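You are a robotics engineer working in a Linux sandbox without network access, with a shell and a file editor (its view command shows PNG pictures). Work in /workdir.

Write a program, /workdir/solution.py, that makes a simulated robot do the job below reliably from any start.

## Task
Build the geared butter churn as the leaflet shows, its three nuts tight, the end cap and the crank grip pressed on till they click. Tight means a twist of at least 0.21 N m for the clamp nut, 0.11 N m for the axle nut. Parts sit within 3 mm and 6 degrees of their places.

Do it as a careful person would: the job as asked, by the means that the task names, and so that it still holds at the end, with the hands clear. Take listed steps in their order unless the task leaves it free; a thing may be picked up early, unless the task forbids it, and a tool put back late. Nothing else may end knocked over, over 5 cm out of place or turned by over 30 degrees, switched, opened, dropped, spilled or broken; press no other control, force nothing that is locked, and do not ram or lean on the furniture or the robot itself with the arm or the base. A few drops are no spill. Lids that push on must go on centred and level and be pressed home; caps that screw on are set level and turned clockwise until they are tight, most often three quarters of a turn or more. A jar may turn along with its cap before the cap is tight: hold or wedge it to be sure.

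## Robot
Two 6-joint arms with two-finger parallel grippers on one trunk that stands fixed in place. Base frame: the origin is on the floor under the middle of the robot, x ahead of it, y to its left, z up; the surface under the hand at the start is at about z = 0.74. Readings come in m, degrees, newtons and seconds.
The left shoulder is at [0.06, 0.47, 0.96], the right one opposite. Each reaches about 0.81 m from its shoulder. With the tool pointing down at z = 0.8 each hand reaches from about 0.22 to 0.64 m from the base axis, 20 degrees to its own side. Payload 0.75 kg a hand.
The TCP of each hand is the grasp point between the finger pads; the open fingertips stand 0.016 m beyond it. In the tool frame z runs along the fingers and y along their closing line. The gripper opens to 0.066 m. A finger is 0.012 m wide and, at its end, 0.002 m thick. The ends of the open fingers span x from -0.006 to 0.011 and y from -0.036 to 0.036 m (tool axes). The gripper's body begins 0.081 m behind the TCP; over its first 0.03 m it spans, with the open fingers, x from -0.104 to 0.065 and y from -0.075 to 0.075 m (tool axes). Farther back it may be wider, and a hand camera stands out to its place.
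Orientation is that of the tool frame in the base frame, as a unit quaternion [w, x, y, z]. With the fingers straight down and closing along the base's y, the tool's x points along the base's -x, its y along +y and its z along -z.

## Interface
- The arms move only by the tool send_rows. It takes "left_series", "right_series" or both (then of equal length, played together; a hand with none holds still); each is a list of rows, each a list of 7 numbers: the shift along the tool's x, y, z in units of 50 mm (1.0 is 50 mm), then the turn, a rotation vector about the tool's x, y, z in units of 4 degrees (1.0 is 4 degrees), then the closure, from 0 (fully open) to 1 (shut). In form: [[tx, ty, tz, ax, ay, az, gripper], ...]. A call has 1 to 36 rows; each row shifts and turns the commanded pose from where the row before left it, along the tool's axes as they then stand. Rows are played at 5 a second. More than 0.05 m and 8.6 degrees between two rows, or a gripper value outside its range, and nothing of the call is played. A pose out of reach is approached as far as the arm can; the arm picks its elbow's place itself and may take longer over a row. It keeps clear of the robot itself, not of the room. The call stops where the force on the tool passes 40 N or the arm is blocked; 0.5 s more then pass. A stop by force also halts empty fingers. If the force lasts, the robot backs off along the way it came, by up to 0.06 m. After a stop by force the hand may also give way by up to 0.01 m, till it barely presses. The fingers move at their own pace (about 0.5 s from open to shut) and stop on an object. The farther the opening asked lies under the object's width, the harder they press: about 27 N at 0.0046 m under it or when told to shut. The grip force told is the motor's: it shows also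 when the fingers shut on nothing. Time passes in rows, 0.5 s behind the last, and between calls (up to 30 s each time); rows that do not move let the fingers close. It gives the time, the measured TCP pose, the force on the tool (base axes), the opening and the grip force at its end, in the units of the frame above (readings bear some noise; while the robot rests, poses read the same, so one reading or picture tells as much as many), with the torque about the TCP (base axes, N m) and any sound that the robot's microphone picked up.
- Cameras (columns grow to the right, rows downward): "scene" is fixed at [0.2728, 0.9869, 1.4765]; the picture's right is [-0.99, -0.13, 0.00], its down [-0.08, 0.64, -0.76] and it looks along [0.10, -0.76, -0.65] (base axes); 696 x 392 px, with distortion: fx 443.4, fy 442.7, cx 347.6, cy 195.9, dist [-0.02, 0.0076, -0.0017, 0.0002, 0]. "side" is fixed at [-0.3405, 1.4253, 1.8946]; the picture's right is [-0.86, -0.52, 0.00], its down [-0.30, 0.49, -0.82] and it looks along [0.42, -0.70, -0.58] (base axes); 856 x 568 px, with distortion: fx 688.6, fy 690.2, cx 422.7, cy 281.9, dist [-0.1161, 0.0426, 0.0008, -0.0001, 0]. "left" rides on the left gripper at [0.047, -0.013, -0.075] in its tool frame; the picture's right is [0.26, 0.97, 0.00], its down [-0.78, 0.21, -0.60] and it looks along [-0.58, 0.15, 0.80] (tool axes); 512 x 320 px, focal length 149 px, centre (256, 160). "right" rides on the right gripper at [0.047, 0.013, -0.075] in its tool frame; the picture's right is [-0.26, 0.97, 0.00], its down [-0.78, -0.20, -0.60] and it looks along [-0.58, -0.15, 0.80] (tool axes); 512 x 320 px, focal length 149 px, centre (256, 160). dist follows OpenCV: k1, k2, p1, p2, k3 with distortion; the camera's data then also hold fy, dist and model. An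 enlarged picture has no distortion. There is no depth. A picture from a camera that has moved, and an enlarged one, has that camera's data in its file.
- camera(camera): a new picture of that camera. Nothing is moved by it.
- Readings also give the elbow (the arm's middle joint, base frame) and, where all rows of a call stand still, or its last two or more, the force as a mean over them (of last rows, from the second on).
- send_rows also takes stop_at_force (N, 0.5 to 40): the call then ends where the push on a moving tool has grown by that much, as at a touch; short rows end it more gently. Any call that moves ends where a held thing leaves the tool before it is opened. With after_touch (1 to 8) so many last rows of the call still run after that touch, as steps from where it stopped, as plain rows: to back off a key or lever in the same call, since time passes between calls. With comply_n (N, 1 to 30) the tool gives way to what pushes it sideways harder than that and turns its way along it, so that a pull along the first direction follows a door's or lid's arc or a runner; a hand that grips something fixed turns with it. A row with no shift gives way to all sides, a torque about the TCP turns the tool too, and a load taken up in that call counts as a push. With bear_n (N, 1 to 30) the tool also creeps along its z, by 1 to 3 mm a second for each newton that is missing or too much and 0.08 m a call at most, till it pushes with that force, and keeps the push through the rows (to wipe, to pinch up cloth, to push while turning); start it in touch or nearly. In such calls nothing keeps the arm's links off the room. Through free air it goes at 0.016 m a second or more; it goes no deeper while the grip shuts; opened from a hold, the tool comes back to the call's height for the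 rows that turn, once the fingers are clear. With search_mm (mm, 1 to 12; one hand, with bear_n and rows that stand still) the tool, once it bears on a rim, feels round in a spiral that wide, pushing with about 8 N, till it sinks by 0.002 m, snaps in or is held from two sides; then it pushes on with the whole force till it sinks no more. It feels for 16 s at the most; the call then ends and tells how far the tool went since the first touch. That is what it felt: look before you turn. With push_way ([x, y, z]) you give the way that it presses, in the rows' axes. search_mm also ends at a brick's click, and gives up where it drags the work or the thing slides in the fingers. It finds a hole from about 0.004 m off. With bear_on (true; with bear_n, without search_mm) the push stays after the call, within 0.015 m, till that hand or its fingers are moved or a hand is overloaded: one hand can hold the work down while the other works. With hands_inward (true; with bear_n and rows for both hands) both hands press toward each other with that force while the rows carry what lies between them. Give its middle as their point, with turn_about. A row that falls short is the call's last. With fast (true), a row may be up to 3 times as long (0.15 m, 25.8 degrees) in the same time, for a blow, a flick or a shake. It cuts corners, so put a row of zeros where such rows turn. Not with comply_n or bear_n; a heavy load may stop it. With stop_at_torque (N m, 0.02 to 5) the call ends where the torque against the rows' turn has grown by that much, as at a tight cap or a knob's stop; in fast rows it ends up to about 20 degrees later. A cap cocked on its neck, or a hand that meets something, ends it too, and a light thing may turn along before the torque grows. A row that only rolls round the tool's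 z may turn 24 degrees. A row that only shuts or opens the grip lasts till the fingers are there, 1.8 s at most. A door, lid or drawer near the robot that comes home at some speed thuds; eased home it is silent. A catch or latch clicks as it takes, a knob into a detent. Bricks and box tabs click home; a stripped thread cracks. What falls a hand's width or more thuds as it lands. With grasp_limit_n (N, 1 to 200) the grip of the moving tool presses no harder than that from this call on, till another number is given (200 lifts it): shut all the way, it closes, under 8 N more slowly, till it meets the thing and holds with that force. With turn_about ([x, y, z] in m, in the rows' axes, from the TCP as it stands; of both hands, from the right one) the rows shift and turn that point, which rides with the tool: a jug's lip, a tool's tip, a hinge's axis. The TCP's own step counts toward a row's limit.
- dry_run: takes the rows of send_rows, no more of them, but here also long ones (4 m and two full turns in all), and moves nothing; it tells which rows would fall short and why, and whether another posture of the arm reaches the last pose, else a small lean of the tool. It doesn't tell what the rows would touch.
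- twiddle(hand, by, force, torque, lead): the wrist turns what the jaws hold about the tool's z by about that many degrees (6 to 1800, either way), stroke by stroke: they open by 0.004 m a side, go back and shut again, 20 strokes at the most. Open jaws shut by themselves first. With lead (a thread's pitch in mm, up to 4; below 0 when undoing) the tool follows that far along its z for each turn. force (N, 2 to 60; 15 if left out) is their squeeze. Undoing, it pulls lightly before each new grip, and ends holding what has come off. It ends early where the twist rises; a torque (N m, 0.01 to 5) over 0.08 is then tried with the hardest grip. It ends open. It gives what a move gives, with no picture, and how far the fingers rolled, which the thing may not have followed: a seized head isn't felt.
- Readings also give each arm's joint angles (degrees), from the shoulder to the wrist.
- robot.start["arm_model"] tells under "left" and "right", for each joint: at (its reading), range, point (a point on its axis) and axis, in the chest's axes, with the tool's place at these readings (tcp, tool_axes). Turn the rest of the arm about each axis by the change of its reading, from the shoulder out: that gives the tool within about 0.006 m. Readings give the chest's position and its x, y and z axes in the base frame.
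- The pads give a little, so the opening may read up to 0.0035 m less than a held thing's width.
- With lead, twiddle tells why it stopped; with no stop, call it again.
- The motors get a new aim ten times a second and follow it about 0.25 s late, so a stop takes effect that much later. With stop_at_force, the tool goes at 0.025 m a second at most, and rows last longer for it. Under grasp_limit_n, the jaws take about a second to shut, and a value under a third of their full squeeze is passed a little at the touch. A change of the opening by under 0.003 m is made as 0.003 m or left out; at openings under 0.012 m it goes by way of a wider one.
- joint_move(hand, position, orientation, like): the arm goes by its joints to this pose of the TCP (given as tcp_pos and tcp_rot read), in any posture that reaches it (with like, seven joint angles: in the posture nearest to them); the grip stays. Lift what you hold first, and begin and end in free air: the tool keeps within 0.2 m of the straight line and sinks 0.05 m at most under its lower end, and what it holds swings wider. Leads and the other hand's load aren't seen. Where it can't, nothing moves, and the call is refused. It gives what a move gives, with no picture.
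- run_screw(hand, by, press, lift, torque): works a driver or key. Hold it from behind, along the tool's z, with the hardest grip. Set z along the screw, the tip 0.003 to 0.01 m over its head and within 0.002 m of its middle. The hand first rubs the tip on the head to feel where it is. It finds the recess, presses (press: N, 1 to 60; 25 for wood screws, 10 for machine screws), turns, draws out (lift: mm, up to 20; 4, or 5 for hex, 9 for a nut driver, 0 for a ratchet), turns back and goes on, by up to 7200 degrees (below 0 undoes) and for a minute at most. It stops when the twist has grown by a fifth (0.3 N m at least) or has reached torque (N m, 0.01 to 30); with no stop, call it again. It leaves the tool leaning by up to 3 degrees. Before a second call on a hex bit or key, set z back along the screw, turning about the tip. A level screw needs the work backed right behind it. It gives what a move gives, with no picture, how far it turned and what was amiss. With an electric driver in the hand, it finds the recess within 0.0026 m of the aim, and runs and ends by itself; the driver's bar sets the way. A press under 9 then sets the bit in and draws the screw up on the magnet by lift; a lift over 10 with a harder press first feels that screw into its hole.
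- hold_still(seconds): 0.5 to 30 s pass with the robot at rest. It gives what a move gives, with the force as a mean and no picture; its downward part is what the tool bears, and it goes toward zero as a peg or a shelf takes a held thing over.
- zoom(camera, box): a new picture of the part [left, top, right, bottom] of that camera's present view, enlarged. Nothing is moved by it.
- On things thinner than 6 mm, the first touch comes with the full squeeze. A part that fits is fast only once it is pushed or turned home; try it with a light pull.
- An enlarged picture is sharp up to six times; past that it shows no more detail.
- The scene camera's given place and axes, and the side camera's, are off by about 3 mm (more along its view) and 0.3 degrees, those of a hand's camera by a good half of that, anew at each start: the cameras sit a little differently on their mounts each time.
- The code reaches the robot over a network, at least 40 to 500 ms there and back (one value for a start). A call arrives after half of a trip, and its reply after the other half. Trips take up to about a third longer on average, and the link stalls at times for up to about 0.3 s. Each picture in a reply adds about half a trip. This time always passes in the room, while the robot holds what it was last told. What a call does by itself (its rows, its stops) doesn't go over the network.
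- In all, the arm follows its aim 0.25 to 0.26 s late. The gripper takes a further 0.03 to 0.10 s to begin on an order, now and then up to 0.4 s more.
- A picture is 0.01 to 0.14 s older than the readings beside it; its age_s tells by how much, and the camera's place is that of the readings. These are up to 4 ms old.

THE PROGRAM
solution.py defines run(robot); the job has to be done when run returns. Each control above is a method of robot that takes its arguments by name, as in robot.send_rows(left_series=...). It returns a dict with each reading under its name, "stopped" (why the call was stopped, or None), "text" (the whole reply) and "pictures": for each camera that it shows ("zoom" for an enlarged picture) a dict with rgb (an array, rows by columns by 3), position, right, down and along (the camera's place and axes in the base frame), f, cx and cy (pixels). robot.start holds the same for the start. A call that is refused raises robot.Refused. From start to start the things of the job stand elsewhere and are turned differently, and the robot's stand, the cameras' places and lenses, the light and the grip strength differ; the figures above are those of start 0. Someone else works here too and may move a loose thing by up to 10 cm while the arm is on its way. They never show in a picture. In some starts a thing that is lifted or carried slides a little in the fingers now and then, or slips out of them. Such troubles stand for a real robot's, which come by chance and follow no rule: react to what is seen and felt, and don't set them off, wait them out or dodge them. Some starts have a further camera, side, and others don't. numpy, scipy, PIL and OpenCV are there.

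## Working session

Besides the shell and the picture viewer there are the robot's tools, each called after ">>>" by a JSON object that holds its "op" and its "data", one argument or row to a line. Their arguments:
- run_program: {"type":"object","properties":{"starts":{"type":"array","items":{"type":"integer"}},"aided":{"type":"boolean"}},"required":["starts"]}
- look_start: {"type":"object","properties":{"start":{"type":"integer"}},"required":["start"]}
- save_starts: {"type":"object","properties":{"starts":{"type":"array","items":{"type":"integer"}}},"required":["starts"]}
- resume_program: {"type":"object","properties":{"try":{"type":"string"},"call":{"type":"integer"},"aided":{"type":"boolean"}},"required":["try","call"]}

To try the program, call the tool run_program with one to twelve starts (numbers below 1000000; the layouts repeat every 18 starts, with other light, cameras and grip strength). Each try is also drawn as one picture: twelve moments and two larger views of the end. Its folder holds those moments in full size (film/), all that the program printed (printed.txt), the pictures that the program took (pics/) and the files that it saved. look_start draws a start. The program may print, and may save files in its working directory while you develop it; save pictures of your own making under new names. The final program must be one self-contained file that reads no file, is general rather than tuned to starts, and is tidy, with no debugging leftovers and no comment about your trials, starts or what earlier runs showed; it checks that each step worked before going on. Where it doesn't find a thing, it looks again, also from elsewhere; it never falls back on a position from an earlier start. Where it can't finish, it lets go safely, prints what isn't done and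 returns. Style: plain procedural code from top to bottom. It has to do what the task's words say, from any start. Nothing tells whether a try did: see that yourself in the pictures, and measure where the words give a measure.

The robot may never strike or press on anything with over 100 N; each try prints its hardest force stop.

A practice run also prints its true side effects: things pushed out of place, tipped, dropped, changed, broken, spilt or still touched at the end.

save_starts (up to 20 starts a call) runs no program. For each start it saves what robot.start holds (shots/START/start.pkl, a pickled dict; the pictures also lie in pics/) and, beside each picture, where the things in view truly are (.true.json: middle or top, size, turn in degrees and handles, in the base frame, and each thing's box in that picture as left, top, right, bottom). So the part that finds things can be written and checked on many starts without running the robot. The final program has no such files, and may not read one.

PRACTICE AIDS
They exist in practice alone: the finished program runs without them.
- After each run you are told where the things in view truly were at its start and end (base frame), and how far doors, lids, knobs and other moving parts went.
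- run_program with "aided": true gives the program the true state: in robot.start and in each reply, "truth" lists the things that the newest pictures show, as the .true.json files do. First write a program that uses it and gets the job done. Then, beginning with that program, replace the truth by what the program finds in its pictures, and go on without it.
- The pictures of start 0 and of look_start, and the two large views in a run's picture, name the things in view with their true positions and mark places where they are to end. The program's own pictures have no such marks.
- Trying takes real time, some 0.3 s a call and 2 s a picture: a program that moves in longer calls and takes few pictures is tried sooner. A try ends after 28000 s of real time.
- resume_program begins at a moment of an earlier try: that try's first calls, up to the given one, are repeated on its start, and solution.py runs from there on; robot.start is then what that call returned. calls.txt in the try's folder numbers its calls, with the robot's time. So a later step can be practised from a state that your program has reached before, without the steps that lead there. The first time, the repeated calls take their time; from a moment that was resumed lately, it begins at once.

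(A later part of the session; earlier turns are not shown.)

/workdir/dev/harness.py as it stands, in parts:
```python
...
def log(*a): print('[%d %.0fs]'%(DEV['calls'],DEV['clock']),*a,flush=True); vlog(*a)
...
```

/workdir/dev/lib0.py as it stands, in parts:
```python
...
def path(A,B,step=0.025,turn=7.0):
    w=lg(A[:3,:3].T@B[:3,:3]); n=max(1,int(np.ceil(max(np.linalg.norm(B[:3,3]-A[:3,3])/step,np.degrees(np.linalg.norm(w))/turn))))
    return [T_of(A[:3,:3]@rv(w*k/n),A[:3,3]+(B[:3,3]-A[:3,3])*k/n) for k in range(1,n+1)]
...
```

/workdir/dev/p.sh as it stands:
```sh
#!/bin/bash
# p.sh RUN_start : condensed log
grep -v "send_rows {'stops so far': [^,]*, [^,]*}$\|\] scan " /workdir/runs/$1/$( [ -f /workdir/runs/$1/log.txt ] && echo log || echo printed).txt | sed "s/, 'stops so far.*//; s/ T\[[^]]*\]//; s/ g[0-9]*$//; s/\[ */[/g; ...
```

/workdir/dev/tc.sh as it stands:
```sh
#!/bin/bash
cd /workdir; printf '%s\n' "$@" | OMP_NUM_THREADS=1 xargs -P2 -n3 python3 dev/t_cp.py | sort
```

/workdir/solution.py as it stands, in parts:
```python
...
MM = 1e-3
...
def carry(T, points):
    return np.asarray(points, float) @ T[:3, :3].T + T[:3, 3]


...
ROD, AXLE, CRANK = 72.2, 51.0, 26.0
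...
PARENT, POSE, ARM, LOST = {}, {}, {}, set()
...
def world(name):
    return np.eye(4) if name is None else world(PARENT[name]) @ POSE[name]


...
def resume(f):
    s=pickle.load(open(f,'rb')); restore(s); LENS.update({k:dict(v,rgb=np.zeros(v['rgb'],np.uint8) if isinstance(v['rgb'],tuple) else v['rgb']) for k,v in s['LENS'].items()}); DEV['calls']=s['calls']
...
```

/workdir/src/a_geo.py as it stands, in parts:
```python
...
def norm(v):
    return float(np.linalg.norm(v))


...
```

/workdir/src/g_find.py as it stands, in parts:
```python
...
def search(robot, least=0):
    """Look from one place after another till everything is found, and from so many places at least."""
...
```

```bash
cd /workdir && awk '/^\[1167 /,/^\[1190 /' runs/038_start48/v.txt | cut -c1-150; python3 - <<'E'
import os,glob; os.chdir('/tmp/fake')
exec(open('/workdir/solution.py').read())
for k in sorted(int(os.path.basename(x)[:-4]) for x in glob.glob('/workdir/runs/038_start48/cp/[0-9]*.pkl')):
    if 1167<k<1192:
        resume('/workdir/runs/038_start48/cp/%d.pkl'%k); print(k,ARM['left']['joints'].round(1),ARM['left']['aim'].round(1),(world('left')[:3,3]*1e3).round(),(carry(world('gear plate'),(0,AXLE*MM,0.015))*1e3).round())
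E
```

```text
[1167 1397s]  o293 right gear plate m0.67 n1332 z1.6 d [-0.2  0.   0.   0.   0.  -0.2] s0
[1167 1397s] set down gear plate [ 0.5  1.1  0.   0.   0.  -0.2] [ 461. -119.] err [-6. 12.  1.] yaw 25/24 tilt 0/0
[1171 1411s]  o294 left gear plate m0.72 n1600 z1.9 d [ 7.2  1.4 -2.7  0.6  0.   0.1] s13
[1171 1411s]     wide m0.72 [ 7.3  1.3 -2.7  0.5  0.   0.1]
[1177 1416s]  o295 left gear plate m0.70 n1512 z1.6 d [ 0.2 -0.1 -0.3  0.   0.   0. ] s0
[1189 1429s]  o296 left gear plate m0.67 n1469 z1.6 d [ 1.1 -5.2  0.9 -1.3 -0.3  1.6] s21
[1189 1429s]     wide m0.68 [ 1.2 -5.3  0.7 -1.4 -0.3  1.6]
[1189 1429s] took left gear plate tilt 37 in hand [ 9.5  1.  10.8 -1.3 -0.3 -1. ] w7.2
[1191 1434s]  o297 left gear plate m0.71 n1481 z1.6 d [ 0.1 -0.1 -0.   0.2  0.  -0.1] s2
[1192 1434s]  o298 left paddle m0.66 n1106 z3.6 d [ 0.1  0.6 -1.  -0.1  0.2 -1.4] s17
[1193 1434s]  o299 left stand m0.61 n844 z2.8 d [ 0.3 -0.5 -0.1 -0.2  0.1  0.4] s5
[1198 1438s]  o300 left gear plate m0.72 n1478 z1.6 d [ 0.1 -0.  -0.   0.1  0.  -0. ] s1
[1199 1438s]  o301 left paddle m0.65 n1036 z3.5 d [ 0.2 -0.1  0.  -0.  -0.  -0.2] s2
[1200 1438s]  o302 left stand m0.63 n878 z2.7 d [ 0.1 -0.1 -0.  -0.1  0.1  0.2] s3
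[1205 1446s]   wriggle 6 sank 3.6 [-1.2  3.9 16.3] F[1.3, 1.4, 2.8] T[-0.37, 0.1, -0.05] w7.6 g31
[1207 1450s]   wriggle 6 sank 3.3 [-1.4  3.7 14.1] F[3.1, -1.1, 4.3] T[-0.32, 0.32, -0.1] w7.8 g31
[1209 1454s]   wriggle 6 sank 2.7 [-0.6  4.4 12.4] F[0.6, 1.7, 4.3] T[-0.37, 0.26, -0.13] w8.0 g31
[1211 1458s]   wriggle 6 sank 0.6 [ 1.4  3.7 11. ] F[1.0, 1.5, 4.9] T[-0.37, 0.32, -0.14] w8.0 g31
[1212 1460s]   wriggle 11 sank 4.3 [-1.2  7.6  6.7] F[-0.1, 1.0, 10.2] T[-0.47, 0.51, -0.1] w8.6 g31
[1212 1460s] lower gear plate from 19.0 [-2.   7.4  6.7  1.8  0.5 -0. ] F[-0.1, 1.0, 10.2] T[-0.47, 0.51, -0.1] w8.6 g31
[1214 1461s]  o303 left gear plate m0.16 n1454 z1.6 d [ 0.  -0.   0.   0.   0.1  0. ] s1
[1214 1461s]     wide m0.65 [ 8.1 -0.8  4.5 -1.2  0.6  7.4]
[1215 1461s]  o304 left paddle m0.45 n810 z2.2 d [ 1.8 -0.7 -0.2 -0.2 -0.1  0.8] s9
[1216 1461s]  o305 left stand m0.47 n885 z2.1 d [-0.2 -0.  -0.2 -0.   0.1 -0.1] s2
[1223 1471s]   wriggle 6 sank 5.0 [-1.7  8.4  7.4] F[0.9, 4.8, 12.9] T[-0.86, 0.51, -0.19] w9.6 g31
[1225 1475s]   wriggle 6 sank 1.1 [0.7 6.3 6.3] F[4.4, 1.3, 16.0] T[-0.81, 0.83, -0.22] w10.6 g30
[1226 1477s]   wriggle 11 sank 4.3 [-1.4 10.5  2. ] F[0.5, 3.5, 20.6] T[-1.2, 0.61, -0.23] w12.0 g32
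[1228 1481s]   wriggle 6 sank 2.5 [ 0.7  8.9 -0.4] F[0.3, 5.5, 16.7] T[-1.04, 0.7, -0.28] w13.2 g31
[1228 1481s] lower gear plate from 6.7 [-0.3  8.9 -0.4  1.4  0.5  0.2] F[0.3, 5.5, 16.7] T[-1.04, 0.7, -0.28] w13.2 g31
[1232 1485s]  o306 left gear plate m0.20 n1612 z1.9 d [-0.2  0.9 -1.8 -0.1 -0.1 -1.4] s4
[1237 1493s]  o307 left stand m0.65 n501 z2.0 d [-1.2 -0.5  1.   0.1  0.1 -0. ] s1
[1238 1493s]  o308 left gear plate m0.21 n1496 z2.3 d [ 1.9  0.7  0.9 -0.3  0.3  3.6] s11
[1238 1493s]     wide m0.74 [  4.    1.8  19.5 -21.2  -1.6   5. ]
[1238 1493s] seated gear plate [ 3.8  0.9 18.2] 21.0 deg  err [-6. 13. -4.] yaw 12/11 tilt 21/21
[1238 1493s]   truth gear plate [0.416, 0.188, 0.907] yaw 11.0 tilt 21 [0.853, 0.961]
[1238 1493s] RECOVER
[1244 1502s]  o309 left gear plate m0.74 n1098 z1.5 d [-0.3 -0.4  1.4 -0.3  0.1  0.3] s3
[1246 1504s]  o310 left gear plate m0.74 n1060 z1.4 d [ 0.3 -0.   0.6 -0.   0.   0.1] s3
[1253 1511s]  o311 left gear plate m0.65 n1092 z1.3 d [-0.4  0.4  0.4  0.2 -0.7 -0.1] s1
[1253 1511s] took left gear plate tilt 21 in hand [ 0.7 -0.  -1.6 -0.3 -0.5  0.5] w21.2
[1255 1514s]  o312 left gear plate m0.70 n1066 z1.3 d [ 0.  -0.  -0.   0.   0.  -0.1] s0
[1256 1514s]  o313 left paddle m0.00 n0 z4.5 d [0. 0. 0. 0. 0. 0.] s250
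[1257 1514s]  o314 left stand m0.84 n635 z1.9 d [-0.6 -0.1  0.4 -0.   0.1 -0.2] s1
[1260 1517s]  o315 left gear plate m0.68 n1064 z1.3 d [ 0. -0. -0.  0.  0. -0.] s0
[1261 1517s]  o316 left paddle m0.00 n0 z4.5 d [0. 0. 0. 0. 0. 0.] s250
[1262 1517s]  o317 left stand m0.83 n621 z1.8 d [ 0.4  0.   0.3  0.  -0.  -0. ] s1
[1270 1528s]   wriggle 6 sank 2.6 [-0.6  0.8 -0.7] F[5.2, -3.8, 1.9] T[-0.22, 0.24, -0.07] w21.2 g32
[1270 1528s] lower gear plate from 19.0 [-0.7  0.7 -0.7  0.8 -0.  -0.6] F[5.2, -3.8, 1.9] T[-0.22, 0.24, -0.07] w21.2 g32
[1274 1531s]  o318 left gear plate m0.71 n1077 z1.5 d [-0.4  0.6 -0.   0.  -0.1  0.4] s1
[1274 1531s] seated gear plate [-0.2  0.3 -0. ] 0.1 deg  err [-5. 13. -2.] yaw 6/6 tilt 0/0
[1274 1531s]   truth gear plate [0.413, 0.176, 0.892] yaw 6.0 tilt 0 [0.861, 0.924]
[1274 1531s] STEP 5 clamp nut 1 2.5 real 1633
[1277 1539s]  o319 left clamp nut 1 m0.61 n1405 z4.4 d [ 0.7  1.4 -0.7  0.1  0.1  0.2] s2
[1281 1542s]  o320 left clamp nut 1 m0.59 n1315 z4.1 d [-0.1  0.1  0.1  0.   0.   0.2] s0
[1289 1550s]  o321 left clamp nut 1 m0.60 n1324 z4.4 d [ 0.5 -0.7 -0.  -0.1  0.   0.4] s1
[1289 1550s] took left clamp nut 1 tilt 19 in hand [-0.6 -0.   0.3 -0.2 -0.4 -0.2] w26.4
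[1291 1556s]  o322 left clamp nut 1 m0.60 n1357 z4.5 d [-0. -0. -0. -0. -0. -0.] s0
[1300 1565s]  o323 left clamp nut 1 m0.63 n1234 z4.0 d [-0.1 -0.1  0.1  0.1 -0.   0.9] s0
[1300 1565s] set down clamp nut 1 [ 2.1 -2.3  0.   0.  -0.   0.9] [522. 298.] err [-6. 11.  0.] yaw 22/-63 tilt 0/0
[1303 1569s]  o324 left clamp nut 1 m0.55 n1433 z4.8 d [ 0.3 -0.4  0.4 -0.   0.  -0.3] s1
[1305 1571s]  o325 left clamp nut 1 m0.59 n1451 z4.2 d [ 0.2  0.   0.1 -0.  -0.  -0.4] s0
[1311 1577s]  o326 left clamp nut 1 m0.56 n1584 z4.2 d [ 0.4 -0.3 -0.3 -0.3 -0.  -0.6] s1
[1311 1577s] took left clamp nut 1 tilt 0 in hand [ 0.5 -0.3  0.4  0.7 -0.   0.6] w25.8
[1313 1581s]  o327 left clamp nut 1 m0.58 n1619 z4.2 d [ 0.   0.   0.   0.1 -0.1  0.6] s0
[1314 1581s]  o328 left gear plate m0.84 n492 z1.5 d [-0.1  0.1  1.  -0.   0.   0. ] s1
[1315 1581s]  o329 left stand m0.95 n250 z1.7 d [ 0.3 -0.3 -0.  -0.  -0.1 -0.1] s1
[1318 1584s]  o330 left clamp nut 1 m0.58 n1623 z4.2 d [-0.   0.   0.   0.1 -0.   0. ] s0
[1319 1584s]  o331 left gear plate m0.77 n658 z1.6 d [-0.4  0.1  0.7 -0.   0.1  0. ] s2
[1320 1584s]  o332 left stand m0.92 n182 z1.7 d [-0.2 -0.2 -0.1 -0.1  0.1 -0. ] s1
[1326 1590s] lower clamp nut 1 from 13.0 [ 0.2 -0.3  9.3 -0.6 -0.1  0. ] F[-3.2, 0.6, 1.2] T[0.02, -0.08, 0.07] w25.8 g31
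[1330 1594s]  o333 left clamp nut 1 m0.54 n1784 z5.5 d [-0.4  0.1  1.   0.   0.1 -0.2] s2
[1330 1594s] seated clamp nut 1 [-0.2  0.1  8.4] 0.1 deg  err [-5. 11. -1.] yaw 6/-77 tilt 0/0
[1330 1594s]   truth clamp nut [0.486, 0.177, 0.889] yaw -77.0 tilt 0 [0.881, 0.897]
[1330 1594s]   truth clamp nut [0.27, -0.179, 0.748] yaw 36.0 tilt 0 [0.74, 0.756]
[1332 1596s]    twist 3.0 0.07
[1333 1597s]    twist 3.0 0.07
[1334 1598s]    twist 3.0 0.08
[1335 1598s]    twist 3.0 0.08
[1336 1599s]    twist 3.0 0.04
[1337 1600s]    twist 3.0 0.07
[1338 1601s]    twist 3.0 0.08
[1339 1602s]    twist 3.0 0.03
[1340 1602s]    twist 3.0 0.10
[1343 1606s]  o334 left clamp nut 1 m0.59 n1812 z6.0 d [ 0.9 -1.1  1.4 -0.  -0.2  0.1] s3
[1349 1611s]  o335 left clamp nut 1 m0.53 n2209 z6.0 d [ 0.3 -0.   0.2 -0.1 -0.1 -0.3] s1
[1351 1614s] nut [-0.1 -0.1  8.8] F[4.3, -2.5, 5.8] T[0.08, 0.07, 0.02] w26.6 g13
[1351 1614s]   truth clamp nut [0.486, 0.177, 0.889] yaw -74.0 tilt 0 [0.881, 0.897]
[1351 1614s]   truth clamp nut [0.27, -0.179, 0.748] yaw 36.0 tilt 0 [0.74, 0.756]
[1352 1615s]    twist 93.0 0.11
[1353 1617s]    twist 93.0 0.14
[1354 1618s]    twist 93.0 0.08
[1355 1619s]    twist 32.3 0.09
[1358 1624s]  o336 left clamp nut 1 m0.57 n1984 z4.8 d [ 0.4 -0.7  0.8 -0.2 -0.1  0.5] s2
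[1361 1628s] nut [-0.  -0.1  8. ] F[4.5, -3.7, 0.2] T[0.03, 0.06, -0.01] w27.2 g15
[1361 1628s]   truth clamp nut [0.486, 0.177, 0.888] yaw -20.0 tilt 0 [0.88, 0.896]
[1361 1628s]   truth clamp nut [0.27, -0.179, 0.748] yaw 36.0 tilt 0 [0.74, 0.756]
[1362 1629s]    twist 93.0 0.12
[1363 1631s]    twist 93.0 0.12
[1364 1632s]    twist 93.0 0.12
[1365 1633s]    twist 32.7 0.10
[1368 1638s]  o337 left clamp nut 1 m0.54 n1951 z5.0 d [ 0.2  0.1  0.8 -0.  -0.  -0.5] s1
[1371 1642s] nut [-0.  -0.1  7.2] F[5.0, -4.1, -0.4] T[-0.03, 0.07, -0.01] w27.2 g14
[1371 1642s]   truth clamp nut [0.486, 0.177, 0.887] yaw 19.0 tilt 0 [0.879, 0.895]
[1371 1642s]   truth clamp nut [0.27, -0.179, 0.748] yaw 36.0 tilt 0 [0.74, 0.756]
[1372 1643s]    twist 93.0 0.07
[1373 1644s]    twist 93.0 0.03
[1374 1646s]    twist 93.0 0.10
[1375 1647s]    twist 32.5 0.06
[1378 1651s]  o338 left clamp nut 1 m0.57 n1957 z4.9 d [ 0.5  0.5  0.3 -0.1  0.  -0.2] s1
[1382 1656s] nut [-0.  -0.1  6.2] F[1.8, -1.5, 0.2] T[0.09, 0.06, -0.13] w27.2 g14
[1382 1656s]   truth clamp nut [0.486, 0.178, 0.886] yaw 67.0 tilt 0 [0.878, 0.894]
[1382 1656s]   truth clamp nut [0.27, -0.179, 0.748] yaw 36.0 tilt 0 [0.74, 0.756]
[1383 1657s]    twist 93.0 0.08
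[1384 1659s]    twist 93.0 0.07
[1385 1660s]    twist 93.0 0.12
[1386 1661s]    twist 33.2 0.08
[1389 1666s]  o339 left clamp nut 1 m0.55 n1959 z4.9 d [ 0.3  0.3  0.3 -0.1  0.1 -0.7] s1
[1395 1672s] nut [ 0.  -0.1  5.2] F[4.8, -4.0, 2.3] T[-0.02, 0.06, 0.06] w27.2 g14
[1395 1672s]   truth clamp nut [0.486, 0.178, 0.885] yaw 124.0 tilt 0 [0.877, 0.893]
[1395 1672s]   truth clamp nut [0.27, -0.179, 0.748] yaw 36.0 tilt 0 [0.74, 0.756]
[1396 1674s]    twist 93.0 0.12
[1397 1675s]    twist 93.0 0.10
[1398 1677s]    twist 93.0 0.09
[1399 1678s]    twist 32.5 0.09
[1402 1682s]  o340 left clamp nut 1 m0.57 n1936 z4.8 d [ 0.3  0.4  0.  -0.1 -0.   0.5] s0
[1404 1685s] nut [ 0.  -0.1  4.2] F[-1.7, -0.1, -1.1] T[-0.12, -0.11, 0.02] w27.2 g14
[1404 1685s]   truth clamp nut [0.486, 0.178, 0.884] yaw 173.0 tilt 0 [0.876, 0.892]
[1404 1685s]   truth clamp nut [0.27, -0.179, 0.748] yaw 36.0 tilt 0 [0.74, 0.756]
[1405 1686s]    twist 93.0 0.09
[1406 1688s]    twist 93.0 0.12
[1407 1690s]    twist 93.0 0.12
[1408 1690s]    twist 32.5 0.11
[1411 1695s]  o341 left clamp nut 1 m0.55 n1930 z4.9 d [ 0.2  0.4  0.4 -0.1  0.   0.4] s0
[1413 1698s] nut [ 0.  -0.1  3.3] F[-1.8, 0.9, -0.8] T[-0.11, -0.19, 0.05] w27.2 g14
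[1413 1698s]   truth clamp nut [0.486, 0.178, 0.883] yaw -127.0 tilt 0 [0.875, 0.891]
[1413 1698s]   truth clamp nut [0.27, -0.179, 0.748] yaw 36.0 tilt 0 [0.74, 0.756]
[1414 1699s]    twist 93.0 0.08
[1415 1700s]    twist 38.9 0.13
[1416 1701s]    twist 23.0 0.09
[1417 1702s]    twist 23.0 0.13
[1418 1702s]    twist 23.0 0.12
[1418 1702s] run down clamp nut 1 2.6 idle 0.07
[1420 1705s] STEP 6 clamp nut 2 1.2 real 1855
[1424 1717s]  o342 right clamp nut 2 m0.53 n1429 z4.6 d [ 1.3 -1.7  1.  -0.1 -0.1 -0.8] s3
[1426 1718s]  o343 right clamp nut 2 m0.54 n1437 z4.2 d [ 0.4  0.1  0.2 -0.   0.  -0.5] s1
[1432 1725s]  o344 right clamp nut 2 m0.52 n1615 z4.2 d [-0.1 -0.2 -0.1 -0.3  0.1  1.4] s0
[1432 1725s] took right clamp nut 2 tilt 0 in hand [ 0.9  0.1  0.2 -0.2  0.5 -1. ] w26.4
[1434 1728s]  o345 right clamp nut 2 m0.51 n1607 z4.2 d [ 0.  -0.  -0.   0.  -0.   0.3] s0
[1441 1735s]  o346 right clamp nut 2 m0.54 n1367 z4.1 d [-0.8 -1.9 -0.2 -0.  -0.  -0.4] s0
[1441 1735s] set down clamp nut 2 [ 1.3 -1.3 -0.  -0.  -0.  -0.4] [281.  -1.] err [-7.  9. -0.] yaw 20/57 tilt 0/0
[1445 1749s]  o347 left clamp nut 2 m0.60 n1399 z4.5 d [ 2.9  1.8 -0.1  0.1 -0.  -0.3] s4
[1448 1752s]  o348 left clamp nut 2 m0.59 n1445 z4.2 d [ 0.1  0.1 -0.1 -0.  -0.  -0.3] s0
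[1458 1762s]  o349 left clamp nut 2 m0.57 n1609 z4.2 d [ 0.1 -1.3 -0.5  0.3  0.5 -2.3] s2
[1458 1762s] took left clamp nut 2 tilt -1 in hand [-0.5  0.1 -1.3 -1.  -0.1  2.4] w25.8
[1460 1766s]  o350 left clamp nut 2 m0.28 n1614 z4.2 d [-0.4  0.3 -0.2  0.1 -0.  -0. ] s17
[1460 1766s]     wide m0.56 [-0.7  0.4 -1.4  1.4  2.7  0.8]
[1461 1766s]  o351 left gear plate m0.65 n1356 z2.3 d [-0.5  1.1  0.5  0.1  0.   0.2] s2
[1462 1766s]  o352 left stand m0.82 n625 z1.8 d [-0.1 -0.4  0.  -0.1  0.   0.1] s1
[1464 1768s]  o353 left clamp nut 2 m0.57 n1570 z4.3 d [-0.1  0.   0.1 -0.   0.  -0.2] s0
[1465 1768s]  o354 left gear plate m0.63 n1382 z2.7 d [-0.1  0.2  0.   0.  -0.   0.1] s0
[1466 1768s]  o355 left stand m0.76 n867 z1.9 d [ 0.4 -0.   0.  -0.  -0.1  0. ] s1
[1474 1778s]   wriggle 6 sank 4.2 [-1.8  2.7  8.4] F[0.1, 1.2, -1.1] T[-0.11, -0.01, -0.05] w26.0 g31
[1474 1778s] lower clamp nut 2 from 13.0 [-2.1  2.4  8.4  0.7  0.6  0.2] F[0.1, 1.2, -1.1] T[-0.11, -0.01, -0.05] w26.0 g31
[1478 1782s]  o356 left clamp nut 2 m0.52 n1785 z5.6 d [-0.6  0.3  1.2  0.2  0.2  0.5] s3
[1478 1782s] seated clamp nut 2 [-0.3  0.2  8.5] 0.2 deg  err [-5. 10. -1.] yaw -13/25 tilt 0/0
[1478 1782s]   truth clamp nut [0.486, 0.178, 0.882] yaw 32.0 tilt 0 [0.874, 0.89]
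[1478 1782s]   truth clamp nut [0.343, 0.161, 0.889] yaw 25.0 tilt 0 [0.881, 0.897]
[1480 1783s]    twist 3.0 0.05
[1481 1784s]    twist 3.0 0.05
[1482 1785s]    twist 3.0 0.07
[1483 1786s]    twist 3.0 0.04
[1484 1787s]    twist 3.0 0.10
[1485 1787s]    twist 3.0 0.07
[1486 1788s]    twist 3.0 0.09
[1487 1789s]    twist 3.0 0.10
[1488 1790s]    twist 3.0 0.09
[1491 1793s]  o357 left clamp nut 2 m0.54 n1858 z6.0 d [ 0.7 -0.4  1.3 -0.2  0.2  0.7] s2
[1493 1794s]  o358 left clamp nut 2 m0.52 n2180 z6.0 d [ 0.1 -0.1 -0.2 -0.1  0.1  0.3] s1
[1497 1799s] nut [-0.2  0.2  8.8] F[0.3, -1.7, 0.3] T[0.02, -0.07, 0.08] w26.2 g15
[1497 1799s]   truth clamp nut [0.486, 0.178, 0.882] yaw 32.0 tilt 0 [0.874, 0.89]
[1497 1799s]   truth clamp nut [0.343, 0.161, 0.889] yaw 26.0 tilt 0 [0.881, 0.897]
[1498 1801s]    twist 93.0 0.12
[1499 1802s]    twist 93.0 0.10
[1500 1804s]    twist 93.0 0.11
[1501 1804s]    twist 33.0 0.12
[1504 1809s]  o359 left clamp nut 2 m0.57 n1930 z4.9 d [ 0.5 -0.2  0.2 -0.2 -0.1  0.3] s1
[1506 1812s] nut [-0.2  0.1  7.8] F[-0.4, 0.5, 0.1] T[0.03, -0.04, 0.07] w27.2 g14
[1506 1812s]   truth clamp nut [0.486, 0.178, 0.882] yaw 32.0 tilt 0 [0.874, 0.89]
[1506 1812s]   truth clamp nut [0.343, 0.161, 0.888] yaw 75.0 tilt 0 [0.88, 0.896]
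[1507 1813s]    twist 93.0 0.12
[1508 1815s]    twist 93.0 0.09
[1509 1816s]    twist 93.0 0.11
[1510 1817s]    twist 33.3 0.10
[1513 1822s]  o360 left clamp nut 2 m0.56 n1927 z5.0 d [ 0.5 -0.5  0.5 -0.1 -0.  -0.1] s1
[1515 1824s] nut [-0.1  0.1  6.9] F[-2.9, 2.1, 0.2] T[-0.03, -0.14, 0.0] w27.2 g14
[1515 1824s]   truth clamp nut [0.486, 0.178, 0.882] yaw 32.0 tilt 0 [0.874, 0.89]
[1515 1824s]   truth clamp nut [0.343, 0.161, 0.887] yaw 123.0 tilt 0 [0.879, 0.895]
[1516 1826s]    twist 93.0 0.08
[1517 1827s]    twist 93.0 0.11
[1518 1829s]    twist 93.0 0.12
[1519 1830s]    twist 32.6 0.10
[1522 1834s]  o361 left clamp nut 2 m0.56 n1923 z5.0 d [ 0.3 -0.1  0.1 -0.  -0.1  0.1] s0
[1525 1838s] nut [-0.1  0.1  5.8] F[1.2, -1.3, 0.2] T[0.03, 0.08, 0.03] w27.0 g15
[1525 1838s]   truth clamp nut [0.486, 0.178, 0.882] yaw 32.0 tilt 0 [0.874, 0.89]
[1525 1838s]   truth clamp nut [0.343, 0.161, 0.886] yaw -178.0 tilt 0 [0.878, 0.894]
[1526 1839s]    twist 93.0 0.07
[1527 1841s]    twist 93.0 0.12
[1528 1842s]    twist 93.0 0.09
[1529 1843s]    twist 33.0 0.12
[1532 1848s]  o362 left clamp nut 2 m0.56 n1925 z5.0 d [ 0.2 -0.2  0.2 -0.1  0.   0.7] s0
[1538 1854s] nut [-0.1  0.1  4.8] F[1.8, -1.9, 4.5] T[0.12, 0.0, -0.03] w27.2 g14
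[1538 1854s]   truth clamp nut [0.486, 0.178, 0.882] yaw 32.0 tilt 0 [0.874, 0.89]
< truncated lines 213-364 >
....1] s6
[1744 2070s] tell_apart small gear left 0.33 0 [0.06 0.07 0.33]
[1746 2072s]  o388 left small gear m0.60 n1714 z4.0 d [-0.2  0.2 -0.6  0.   0.1  0.1] s4
[1758 2084s]  o389 left small gear m0.57 n1533 z4.0 d [-0.9  0.2  0.8  0.1  0.   0. ] s2
[1758 2084s] took left small gear tilt -1 in hand [ 0.4  0.2 -0.8 -0.7  0.1  0.1] w16.8
[1760 2089s]  o390 left small gear m0.69 n1539 z4.0 d [-0.  0.  0. -0. -0.  0.] s0
[1761 2089s]  o391 left bush m0.85 n1360 z6.0 d [ 0.6 -0.2  2.   0.  -0.2 -0.1] s5
[1762 2089s]  o392 left gear plate m0.65 n1278 z2.1 d [ 0.3 -0.1 -0.9 -0.1  0.  -0.1] s5
[1763 2089s]  o393 left paddle m0.53 n242 z4.0 d [-0.1  0.   0.  -0.   0.1 -0. ] s0
[1769 2095s]  o394 left small gear m0.67 n1539 z4.0 d [-0.  0.  0. -0. -0. -0.] s0
[1770 2095s]  o395 left bush m0.82 n878 z6.0 d [-0.3 -0.1  0.2 -0.1 -0.   0. ] s1
[1771 2095s]  o396 left gear plate m0.58 n1307 z2.2 d [ 0.1 -0.2 -0.3  0.   0.1 -0.1] s3
[1772 2095s]  o397 left paddle m0.00 n0 z4.2 d [0. 0. 0. 0. 0. 0.] s250
[1784 2108s] lower small gear from 27.0 [ 0.1 -0.2  1.   0.2 -0.1  0. ] F[2.0, -1.3, 6.1] T[0.17, 0.16, 0.01] w16.8 g31
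[1788 2111s]  o398 left small gear m0.78 n2073 z5.1 d [-0.2  0.1  1.1  0.2 -0.2  0.1] s2
[1788 2111s] seated small gear [-0.1 -0.   0.4] 0.2 deg  err [-5. 10. -2.] yaw 35/35 tilt 0/0
[1788 2111s]   truth small gear [0.414, 0.17, 0.893] yaw 35.0 tilt 0 [0.884, 0.903]
[1788 2111s] STEP 11 end cap real 2439
[1791 2118s]  o399 left end cap m0.89 n361 z5.7 d [ 0.1 -0.1  0.6 -0.  -0.   0.3] s0
[1793 2119s]  o400 left end cap m0.87 n372 z5.1 d [-0.6 -0.2 -0.2 -0.  -0.1 -0. ] s3
[1800 2126s]  o401 left end cap m0.90 n357 z5.2 d [ 0.2  0.2 -0.  -0.1 -1.   1. ] s1
[1800 2126s] took left end cap tilt 0 in hand [-0.3 -0.2  0.8 -0.2 -1.3 -1.1] w14.6
[1802 2131s]  o402 left end cap m0.91 n369 z5.3 d [-0.   0.   0.1 -0.1 -0.2 -0.2] s0
[1803 2131s]  o403 left small gear m0.84 n2009 z5.6 d [ 0.2 -0.2  0.7  0.   0.   0. ] s1
[1804 2131s]  o404 left gear plate m0.68 n1180 z2.0 d [-0.1 -0.  -0.3 -0.   0.1 -0.2] s2
[1805 2131s]  o405 left paddle m0.37 n126 z4.1 d [ 0.  0.  0. -0.  0. -0.] s0
[1807 2133s]  o406 left end cap m0.88 n370 z5.3 d [-0.   0.   0.1 -0.1 -0.1 -0.2] s0
[1808 2133s]  o407 left small gear m0.79 n1706 z6.0 d [ 0.2  0.   0.1 -0.1 -0.   0.1] s1
[1809 2133s]  o408 left gear plate m0.64 n1056 z1.9 d [ 0.1 -0.1 -0.2  0.   0.   0. ] s1
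[1810 2133s]  o409 left paddle m0.00 n0 z4.3 d [0. 0. 0. 0. 0. 0.] s250
[1817 2140s] lower end cap from 7.0 [-0.2  0.   2.9 -0.  -0.1  0.1] F[0.7, -0.5, 8.4] T[0.18, 0.13, 0.1] w14.6 g31
[1818 2142s]   bear 8 z 924.5 F[0.0, 0.1, 13.9] T[0.11, 0.08, 0.08] w14.6 g31
[1819 2143s] send_rows {'heard': 'snap'}
[1819 2143s]   bear 11 z 923.7 F[-3.5, 3.8, 14.3] T[0.07, -0.04, 0.04] w14.6 g31
[1823 2147s]  o410 left end cap m0.91 n412 z6.0 d [-0.6  0.5  0.7  0.3 -0.1  0.2] s2
[1823 2147s] seated end cap [-0.4 -0.1  1.8] 0.2 deg  err [-5. 11.  0.] yaw -15/-77 tilt 0/0
[1823 2147s]   truth end cap [0.414, 0.17, 0.911] yaw -77.0 tilt 0 [0.904, 0.919]
[1824 2147s]  o411 left small gear m0.80 n1700 z6.0 d [-0.3  0.1 -0.4 -0.  -0.   0.3] s1
[1824 2147s] STEP 12 large gear real 2479
[1827 2153s]  o412 left large gear m0.11 n2430 z2.3 d [-10.3  10.5  -0.5   0.    0.   -0.1] s8
[1827 2153s]     wide m0.74 [-8.1 17.7 -1.1  0.1  0.   0.2]
[1828 2153s] tell_apart large gear left 0.82 0 [-0.04  0.18  0.82]
[1831 2156s]  o413 left large gear m0.73 n2769 z2.5 d [-0.2  0.3 -0.4  0.   0.1  0.1] s1
[1842 2167s]  o414 left large gear m0.66 n2660 z2.5 d [-0.2  0.1 -0.2 -0.5  0.   0.3] s0
[1842 2167s] took left large gear tilt 19 in hand [ 0.8  0.1 -1.1 -0.2 -0.1 -0.3] w21.2
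[1844 2172s]  o415 left large gear m0.17 n2637 z2.5 d [-0.   0.2 -0.1  0.  -0.1 -0.2] s6
[1844 2172s]     wide m0.68 [-0.  -0.  -0.2 -0.3  0.   4.9]
[1845 2172s]  o416 left clamp nut 1 m0.00 n0 z6.0 d [0. 0. 0. 0. 0. 0.] s250
[1846 2172s]  o417 left clamp nut 2 m0.40 n246 z6.0 d [ 0.3  1.  -0.6  0.1 -0.1 -0.2] s1
[1847 2172s]  o418 left small gear m0.76 n1222 z6.0 d [-0.4 -0.8  0.5 -0.2 -0.1 -0. ] s7
[1848 2172s]  o419 left gear plate m0.66 n979 z2.4 d [ 0.1 -0.4  0.1 -0.   0.  -0. ] s4
[1852 2176s]  o420 left large gear m0.66 n2703 z2.5 d [-0.1  0.   0.   0.   0.1  0. ] s0
[1853 2176s]  o421 left clamp nut 1 m0.00 n0 z6.0 d [0. 0. 0. 0. 0. 0.] s250
[1854 2176s]  o422 left clamp nut 2 m0.55 n2391 z5.5 d [-0.1  1.4  0.3  0.3  0.1  0. ] s7
[1855 2176s]  o423 left small gear m0.75 n246 z6.0 d [-0.1 -0.  -0.   0.  -0.   0. ] s0
[1856 2176s]  o424 left gear plate m0.74 n845 z2.1 d [ 0.3 -0.3 -0.2  0.1  0.1  0.1] s8
[1867 2188s] lower large gear from 40.0 [ 0.2 -0.6  0.4  0.3  0.2  0.2] F[-3.6, 1.6, 8.4] T[0.11, 0.2, 0.1] w20.4 g31
[1871 2192s]  o425 left large gear m0.70 n2990 z2.8 d [-0.4 -0.4  0.3 -0.3  0.3  4.8] s7
[1871 2192s] seated large gear [-0.2 -0.2  0.1] 0.3 deg  err [-6. 10. -2.] yaw 31/31 tilt 0/0
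[1871 2192s]   truth large gear [0.409, 0.22, 0.898] yaw 31.0 tilt 0 [0.884, 0.912]
[1871 2192s] STEP 13 axle nut real 2537
[1874 2199s]  o426 left axle nut m0.56 n1306 z5.0 d [ 0.2 -0.2 -0.5 -0.   0.   0.2] s0
[1876 2200s]  o427 left axle nut m0.57 n1320 z4.4 d [-0.1 -0.3 -0.1 -0.   0.   0.1] s1
[1887 2211s]  o428 left axle nut m0.54 n1496 z4.4 d [ 0.6 -0.9  0.   0.   0.   0.2] s1
[1887 2211s] took left axle nut tilt 1 in hand [-0.7  0.1 -0.2 -0.3 -0.1 -0.3] w23.8
[1889 2216s]  o429 left axle nut m0.54 n1515 z4.5 d [ 0.  -0.   0.  -0.1 -0.   0.2] s0
[1890 2216s]  o430 left large gear m0.73 n2216 z3.2 d [ 0.3 -0.  -0.2 -0.2 -0.4 -0.1] s2
[1891 2216s]  o431 left gear plate m0.66 n602 z2.1 d [-0.3 -0.1 -0.  -0.  -0.   0.1] s1
[1893 2218s]  o432 left axle nut m0.57 n1515 z4.5 d [-0.  0.  0.  0.  0.  0.] s0
[1894 2218s]  o433 left large gear m0.74 n2097 z3.6 d [-0.   0.1  0.3 -0.1 -0.  -0.1] s1
[1895 2218s]  o434 left gear plate m0.67 n607 z2.3 d [ 0.1 -0.1 -0.2  0.   0.   0. ] s0
[1898 2222s] lower axle nut from 11.7 [ 0.5  0.4  6.9  0.1 -0.3 -0.3] F[-1.7, 0.3, 6.6] T[0.19, 0.15, 0.01] w23.8 g31
[1902 2226s]  o435 left axle nut m0.49 n1658 z5.8 d [ 0.5  0.2 -0.1  0.2  0.2  0. ] s1
[1902 2226s] seated axle nut [0.3 0.1 6.9] 0.2 deg  err [-5. 11. -2.] yaw 6/10 tilt 0/0
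[1902 2226s]   truth axle nut [0.409, 0.22, 0.927] yaw 10.0 tilt 0 [0.919, 0.935]
[1904 2227s]    twist 3.0 0.05
[1905 2228s]    twist 3.0 0.07
[1906 2229s]    twist 3.0 0.08
[1907 2230s]    twist 3.0 0.09
[1908 2230s]    twist 3.0 0.11
[1909 2231s]    twist 3.0 0.07
[1910 2232s]    twist 3.0 0.12
[1911 2233s]    twist 3.0 0.07
[1912 2234s]    twist 3.0 0.05
[1915 2237s]  o436 left axle nut m0.56 n1676 z6.0 d [ 0.4 -0.7  0.3 -0.3 -0.2  0.8] s1
[1918 2239s]  o437 left axle nut m0.52 n1924 z6.0 d [ 0.  -0.  -0.2 -0.1 -0.   0.4] s0
[1920 2242s] nut [ 0.4 -0.   7. ] F[1.9, -1.2, 5.3] T[0.01, 0.14, 0.05] w23.8 g13
[1920 2242s]   truth axle nut [0.409, 0.22, 0.927] yaw 10.0 tilt 0 [0.919, 0.935]
[1921 2243s]    twist 93.0 0.10
[1922 2245s]    twist 93.0 0.10
[1923 2246s]    twist 93.0 0.06
[1924 2247s]    twist 32.0 0.10
[1927 2252s]  o438 left axle nut m0.54 n1853 z5.3 d [ 0.4 -0.6  0.3 -0.2 -0.   0.1] s1
[1929 2255s] nut [ 0.4 -0.1  6.2] F[0.4, -0.7, -0.3] T[0.02, -0.2, 0.07] w24.2 g14
[1929 2255s]   truth axle nut [0.409, 0.22, 0.926] yaw 57.0 tilt 0 [0.918, 0.934]
[1930 2256s]    twist 93.0 0.08
[1931 2257s]    twist 93.0 0.13
[1932 2259s]    twist 93.0 0.08
[1933 2260s]    twist 32.3 0.09
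[1936 2264s]  o439 left axle nut m0.51 n1844 z5.4 d [ 0.1 -0.3  0.4 -0.  -0.1  0.8] s1
[1941 2270s] nut [ 0.4 -0.1  5.5] F[2.1, -1.3, 3.2] T[0.05, 0.16, 0.02] w23.4 g15
[1941 2270s]   truth axle nut [0.409, 0.22, 0.925] yaw 108.0 tilt 0 [0.917, 0.933]
[1942 2271s]    twist 93.0 0.05
[1943 2273s]    twist 93.0 0.06
[1944 2274s]    twist 93.0 0.15
[1945 2275s]    twist 32.3 0.13
[1948 2280s]  o440 left axle nut m0.55 n1834 z5.3 d [ 0.2 -0.5 -0.  -0.1 -0.1  0.9] s1
[1950 2282s] nut [ 0.4 -0.2  4.6] F[-1.0, 1.0, 0.9] T[-0.04, 0.04, -0.03] w24.0 g14
[1950 2282s]   truth axle nut [0.409, 0.22, 0.924] yaw 160.0 tilt 0 [0.916, 0.932]
[1951 2284s]    twist 93.0 0.10
[1952 2285s]    twist 93.0 0.15
[1953 2287s]    twist 93.0 0.10
[1954 2288s]    twist 33.1 0.11
[1957 2292s]  o441 left axle nut m0.52 n1836 z5.3 d [-0.1 -0.2 -0.2  0.  -0.1 -0. ] s0
[1959 2295s] nut [ 0.4 -0.2  3.7] F[3.2, -2.6, 1.8] T[0.12, 0.05, 0.07] w24.0 g13
[1959 2295s]   truth axle nut [0.409, 0.22, 0.923] yaw -152.0 tilt 0 [0.915, 0.931]
[1960 2296s]    twist 93.0 0.03
[1961 2298s]    twist 93.0 0.12
[1962 2300s]    twist 93.0 0.05
[1963 2301s]    twist 32.8 0.03
[1966 2306s]  o442 left axle nut m0.54 n1831 z5.2 d [ 0.  -0.2  0.  -0.1 -0.1 -0.3] s0
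[1969 2309s] nut [ 0.4 -0.2  2.9] F[-1.6, 0.4, -0.3] T[-0.15, -0.01, -0.02] w24.0 g15
[1969 2309s]   truth axle nut [0.409, 0.22, 0.922] yaw -92.0 tilt 0 [0.914, 0.93]
[1970 2310s]    twist 23.0 0.17
[1971 2311s]    twist 23.0 0.11
[1972 2312s]    twist 23.0 0.09
[1973 2313s]    twist 23.0 0.09
[1974 2313s]    twist 23.0 0.08
[1975 2314s]    twist 23.0 0.10
[1976 2315s]    twist 23.0 0.08
[1977 2316s]    twist 23.0 0.10
[1978 2317s]    twist 23.0 0.08
[1979 2318s]    twist 23.0 0.06
[1980 2318s]    twist 23.0 0.13
[1981 2319s]    twist 23.0 0.10
[1982 2320s]    twist 23.0 0.09
[1985 2324s]  o443 left axle nut m0.53 n1847 z5.2 d [ 0.2 -0.3  0.1 -0.  -0.1 -0.9] s1
[1987 2327s] nut [ 0.4 -0.2  2.1] F[1.3, -1.5, 0.2] T[0.08, 0.11, 0.04] w23.2 g15
[1987 2327s]   truth axle nut [0.409, 0.22, 0.922] yaw -31.0 tilt 0 [0.914, 0.93]
[1988 2328s]    twist 23.0 0.09
[1989 2329s]    twist 23.0 0.09
[1990 2330s]    twist 23.0 0.11
[1991 2330s]    twist 23.0 0.07
[1992 2331s]    twist 23.0 0.10
[1993 2332s]    twist 23.0 0.08
[1994 2333s]    twist 23.0 0.06
[1995 2334s]    twist 23.0 0.11
[1996 2335s]    twist 23.0 0.07
[1997 2335s]    twist 23.0 0.07
[1998 2336s]    twist 23.0 0.11
[1999 2337s]    twist 23.0 0.09
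[2000 2338s]    twist 23.0 0.16
[2003 2342s]  o444 left axle nut m0.52 n1843 z5.3 d [ 0.3 -0.2  0.2 -0.   0.   0.3] s0
[2005 2345s] nut [ 0.4 -0.3  1.3] F[-3.8, 3.1, -0.4] T[-0.02, -0.15, 0.03] w24.0 g14
[2005 2345s]   truth axle nut [0.409, 0.22, 0.921] yaw 30.0 tilt 0 [0.913, 0.929]
[2006 2346s]    twist 23.0 0.30
[2006 2346s] run down axle nut 1.2 idle 0.08
[2009 2348s]  o445 left axle nut m0.52 n1833 z5.3 d [-0.5  0.  -0.2 -0.3  0.2 -0.7] s2
[2013 2353s] nut [ 0.4 -0.2  1.1] F[-5.1, 3.1, 0.4] T[-0.01, -0.13, -0.13] w24.0 g15
[2013 2353s]   truth axle nut [0.409, 0.22, 0.921] yaw 19.0 tilt 0 [0.913, 0.929]
[2014 2354s]    twist 1.5 0.16
[2015 2355s]    twist 1.2 0.18
[2016 2356s]    twist 0.9 0.15
[2017 2356s]    twist 0.9 0.15
[2018 2357s]    twist 1.3 0.18
[2019 2358s]    twist 0.9 0.16
[2020 2359s]    twist 0.9 0.08
[2021 2360s]    twist 1.2 0.10
[2022 2361s]    twist 1.9 -0.03
[2023 2362s]    twist 1.9 0.17
[2024 2362s]    twist 1.1 0.14
[2025 2363s]    twist 1.1 0.27
[2026 2364s]    twist 0.8 0.25
[2030 2368s]  o446 left axle nut m0.50 n1671 z5.8 d [ 0.1 -0.3  0.3 -0.1 -0.  -0. ] s0
[2030 2368s] seated axle nut [ 0.4 -0.3  1.2] 0.2 deg  err [-5. 10. -1.] yaw 8/19 tilt 0/0
[2030 2368s]   truth axle nut [0.409, 0.22, 0.921] yaw 19.0 tilt 0 [0.913, 0.929]
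[2030 2368s] STEP 14 crank grip real 2841
[2034 2374s]  o447 left gear plate m0.75 n670 z2.5 d [ 0.1 -0.3 -0.2  0.   0.  -0.1] s0
[2035 2374s]  o448 left large gear m0.75 n2627 z4.2 d [-0.3  0.1 -0.2 -0.1 -0.1  0.1] s2
[2036 2374s] tell_apart large gear left 0.74 0 [0.   0.07 0.74]
[2040 2386s]  o449 right crank grip m0.82 n501 z3.7 d [-0.2  2.3 -0.6  0.3 -0.1  0.1] s3
[2043 2389s]  o450 right crank grip m0.82 n505 z3.4 d [-0.2  0.5 -0.3  0.2  0.2  0. ] s2
[2051 2397s]  o451 right crank grip m0.73 n540 z3.3 d [ 0.6  0.4  0.   0.8  0.3 -0.5] s1
[2051 2397s] took right crank grip tilt -1 in hand [-1.1 -0.7 -1.  -1.  -0.9  0.6] w21.2
[2053 2401s]  o452 right crank grip m0.67 n552 z3.3 d [ 0.   0.  -0.   0.4  0.3 -0. ] s0
[2061 2410s]  o453 right crank grip m0.82 n469 z3.2 d [-0.4  2.7 -0.1  1.2  0.7 -2.1] s1
[2061 2410s] set down crank grip [ 1.8  2.7 -0.   1.2  0.7 -2.1] [363.  34.] err [-6.  9. -0.] yaw -68/104 tilt 86/86
[2065 2427s]  o454 left crank grip m0.75 n531 z3.5 d [ 1.1  1.4 -1.2  0.6  0.9  0.1] s3
[2067 2429s]  o455 left crank grip m0.77 n528 z3.7 d [ 0.3 -0.2 -0.2  0.   0.1 -0. ] s2
[2081 2443s]  o456 left crank grip m0.84 n546 z4.6 d [ 0.2 -0.7  0.1  1.   0.3 -1.3] s1
[2081 2443s] took left crank grip tilt 43 in hand [-1.8 -0.7 -1.8 -0.  -0.8  1.5] w21.2
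[2084 2454s]  o457 left crank grip m0.50 n594 z4.6 d [-0.1  0.1 -0.  -0.2 -0.1  0.1] s3
[2084 2454s]     wide m0.84 [-0.2 -1.8  0.2 -3.   0.2 -1.1]
[2091 2462s]  o458 left crank grip m0.83 n483 z4.8 d [ 0.  -0.1 -0.4 -0.  -0.2 -1.9] s1
[2091 2462s] set down crank grip [-0.1 -1.3 -0.  -0.  -0.  -2.1] [400. 399.] err [-6. 10. -0.] yaw -153/2 tilt 0/0
[2094 2467s]  o459 left crank grip m0.82 n490 z4.8 d [-1.2  0.6 -1.  -0.   0.  -0.2] s3
[2096 2469s]  o460 left crank grip m0.80 n513 z4.1 d [-0.1 -0.1 -0.  -0.  -0.  -0.1] s0
[2106 2479s]  o461 left crank grip m0.82 n543 z4.0 d [ 0.2  0.7  0.5  0.3 -0.3  0.3] s1
[2106 2479s] took left crank grip tilt 1 in hand [ 0.1 -0.1  0.9  0.1 -0.1  0. ] w21.2
[2108 2484s]  o462 left crank grip m0.85 n531 z4.0 d [-0.1  0.1  0.1  0.   0.1 -0.5] s1
[2109 2484s]  o463 left gear plate m0.72 n507 z3.6 d [ 0.  -0.3  0.3  0.   0.   0. ] s0
[2110 2484s]  o464 left large gear m0.74 n2020 z4.3 d [-0.1  0.1  0.2  0.1 -0.1  0.1] s1
[2111 2484s] tell_apart large gear left 0.84 0 [0.   0.   0.84]
[2113 2485s]  o465 left crank grip m0.88 n532 z4.0 d [-0.   0.   0.1 -0.  -0.  -0.3] s0
[2114 2485s]  o466 left gear plate m0.71 n675 z3.9 d [ 0.1  0.1 -0.3  0.1  0.   0. ] s1
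[2115 2485s]  o467 left large gear m0.75 n1810 z4.7 d [-0.1  0.2  0.1  0.   0.  -0.1] s1
[2116 2485s] tell_apart large gear left 0.73 0 [0.   0.   0.73]
[2122 2493s] lower crank grip from 18.0 [-0.  -0.2  1.6  0.1 -0.1 -0. ] F[2.8, -2.2, 2.8] T[0.11, 0.03, 0.03] w21.2 g30
[2123 2494s]   bear 8 z 937.6 F[-2.1, 1.3, 11.2] T[-0.03, -0.01, 0.01] w21.2 g31
[2124 2495s]   bear 11 z 937.1 F[-1.4, 1.7, 14.6] T[0.11, -0.02, -0.01] w21.2 g31
[2125 2496s] send_rows {'heard': 'snap'}
[2125 2496s]   bear 14 z 936.4 F[-0.4, 1.5, 16.8] T[0.04, -0.04, 0.02] w21.2 g31
[2129 2500s]  o468 left crank grip m0.89 n621 z5.3 d [-0.4  0.7 -0.6  0.1  0.  -0.4] s1
[2129 2500s] seated crank grip [0.  0.4 1.3] 0.1 deg  err [-5. 11. -0.] yaw 150/-52 tilt 0/0
[2129 2500s]   truth crank grip [0.395, 0.243, 0.916] yaw -52.0 tilt 0 [0.892, 0.94]
1168 [ 30.7  -9.5 106.   -2.2  82.    5.1] [ 30.4  -9.7 105.6  -1.   81.9   4.7] [ 326.  627. 1030.] [439. -73. 755.]
1169 [ 30.8  -9.6 106.   -2.4  81.9   5.1] [ 30.4  -9.7 105.6  -1.   81.9   4.7] [ 327.  627. 1030.] [439. -73. 755.]
1177 [-64.7  68.7  33.1  35.5  60.6 -72.7] [-65.   67.1  33.9  35.7  59.5 -73.3] [434. -71. 795.] [440. -73. 755.]
1186 [-64.7  70.5  31.5  36.2  59.1 -74.2] [-65.1  69.8  32.4  36.4  58.4 -74.4] [436. -77. 786.] [440. -73. 755.]
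1189 [-64.8  69.   33.6  36.   60.1 -73.6] [-65.2  66.4  34.8  36.1  59.1 -74. ] [433. -71. 790.] [436. -71. 759.]
```

```bash
cd /workdir; python3 - <<'E'
import glob,re,numpy as np
R=[]
for f in glob.glob('runs/03[578]_start*/log.txt'):
    for l in open(f):
        m=re.search(r'took (\w+) (.*) tilt (\S+) in hand \[(.*?)\] w(\S+)',l)
        if m: v=np.array(m[4].split(),float); R.append((np.linalg.norm(v[:3]).round(1),f[5:16],m[2],m[3],v[:3].tolist(),m[5]))
R.sort(reverse=True); print(len(R))
for r in R[:7]: print(r)
E
```

```text
590
(np.float64(14.4), '038_start48', 'gear plate', '37', [9.5, 1.0, 10.8], '7.2')
(np.float64(13.8), '038_start51', 'gear plate', '10', [4.2, 0.2, 13.1], '12.0')
(np.float64(13.8), '037_start43', 'jar', '42', [2.5, -8.3, -10.7], '4.8')
(np.float64(11.1), '035_start33', 'crank grip', '-5', [-9.4, -5.3, -2.7], '20.2')
(np.float64(10.7), '037_start37', 'gear plate', '30', [5.2, -0.6, 9.3], '22.1')
(np.float64(8.5), '035_start33', 'crank grip', '2', [4.1, -1.1, 7.4], '20.9')
(np.float64(6.5), '038_start53', 'gear plate', '49', [4.0, 0.3, -5.1], '21.1')
```

```bash
cd /workdir && for s in 038_start51 037_start37; do dev/p.sh $s 140 | awk '/STEP 4/,/STEP 5/' | head -9; done; cat > dev/jj.py <<'E'
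import os,glob,sys; d='/workdir/runs/'+sys.argv[1]; a,b=map(int,sys.argv[2:4]); os.chdir('/tmp/fake')
exec(open('/workdir/solution.py').read())
for k in sorted(int(os.path.basename(x)[:-4]) for x in glob.glob(d+'/cp/[0-9]*.pkl')):
    if a<=k<=b:
        resume(d+'/cp/%d.pkl'%k); h=sys.argv[4]; print(k,ARM[h]['joints'].round(1),(world(h)[:3,3]*1e3).round(),(carry(world(sys.argv[5]),(0,AXLE*MM*(sys.argv[5]=='gear plate'),0.015))*1e3).round())
E
```

```text
[286 407s] STEP 4 gear plate real 467
[299 431s] took right gear plate tilt 10 in hand [4.2 0.2 13.1 -0.6 -0.3 -0. ] w12.0
Setback: the gear plate isn't in the fingers
[300 436s] RECOVER
[320 475s] took left gear plate tilt 2 in hand [0.5 0.3 0.2 -1. -0.2 -0.1] w21.3
[338 497s] lower gear plate from 19.0 [1.2 -0.4 0.6 -0.3 -0.3 -0.1] F[2.2, -0.4, 5.3] w21.3
[342 502s] seated gear plate [-0.2 -0.5 0.1] 0.1 deg err [-4. 6. -2.] yaw 81/81 tilt 0/0
[342 502s] STEP 5 clamp nut 1 2.5 real 562
[263 324s] STEP 4 gear plate real 405
[275 345s] took right gear plate tilt 30 in hand [5.2 -0.6 9.3 0.7 -0.1 -0.3] w22.1
[283 358s] set down gear plate [2.3 -0.1 0. 0. 0. 0.4] [302. 120.] err [-4. 9. 1.] yaw -83/-83 tilt 0/0
[299 385s] took left gear plate tilt 1 in hand [-0.7 0. 0.7 0. -0.1 0. ] w21.3
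[318 416s] lower gear plate from 19.0 [0.6 -1.1 0.6 -0.6 0.1 0.1] F[2.5, 0.5, 3.3] w21.3
[322 420s] seated gear plate [-0.5 -0.1 0.1] 0.3 deg err [3. 4. -1.] yaw 103/104 tilt 0/0
[322 420s] STEP 5 clamp nut 1 2.5 real 509
```

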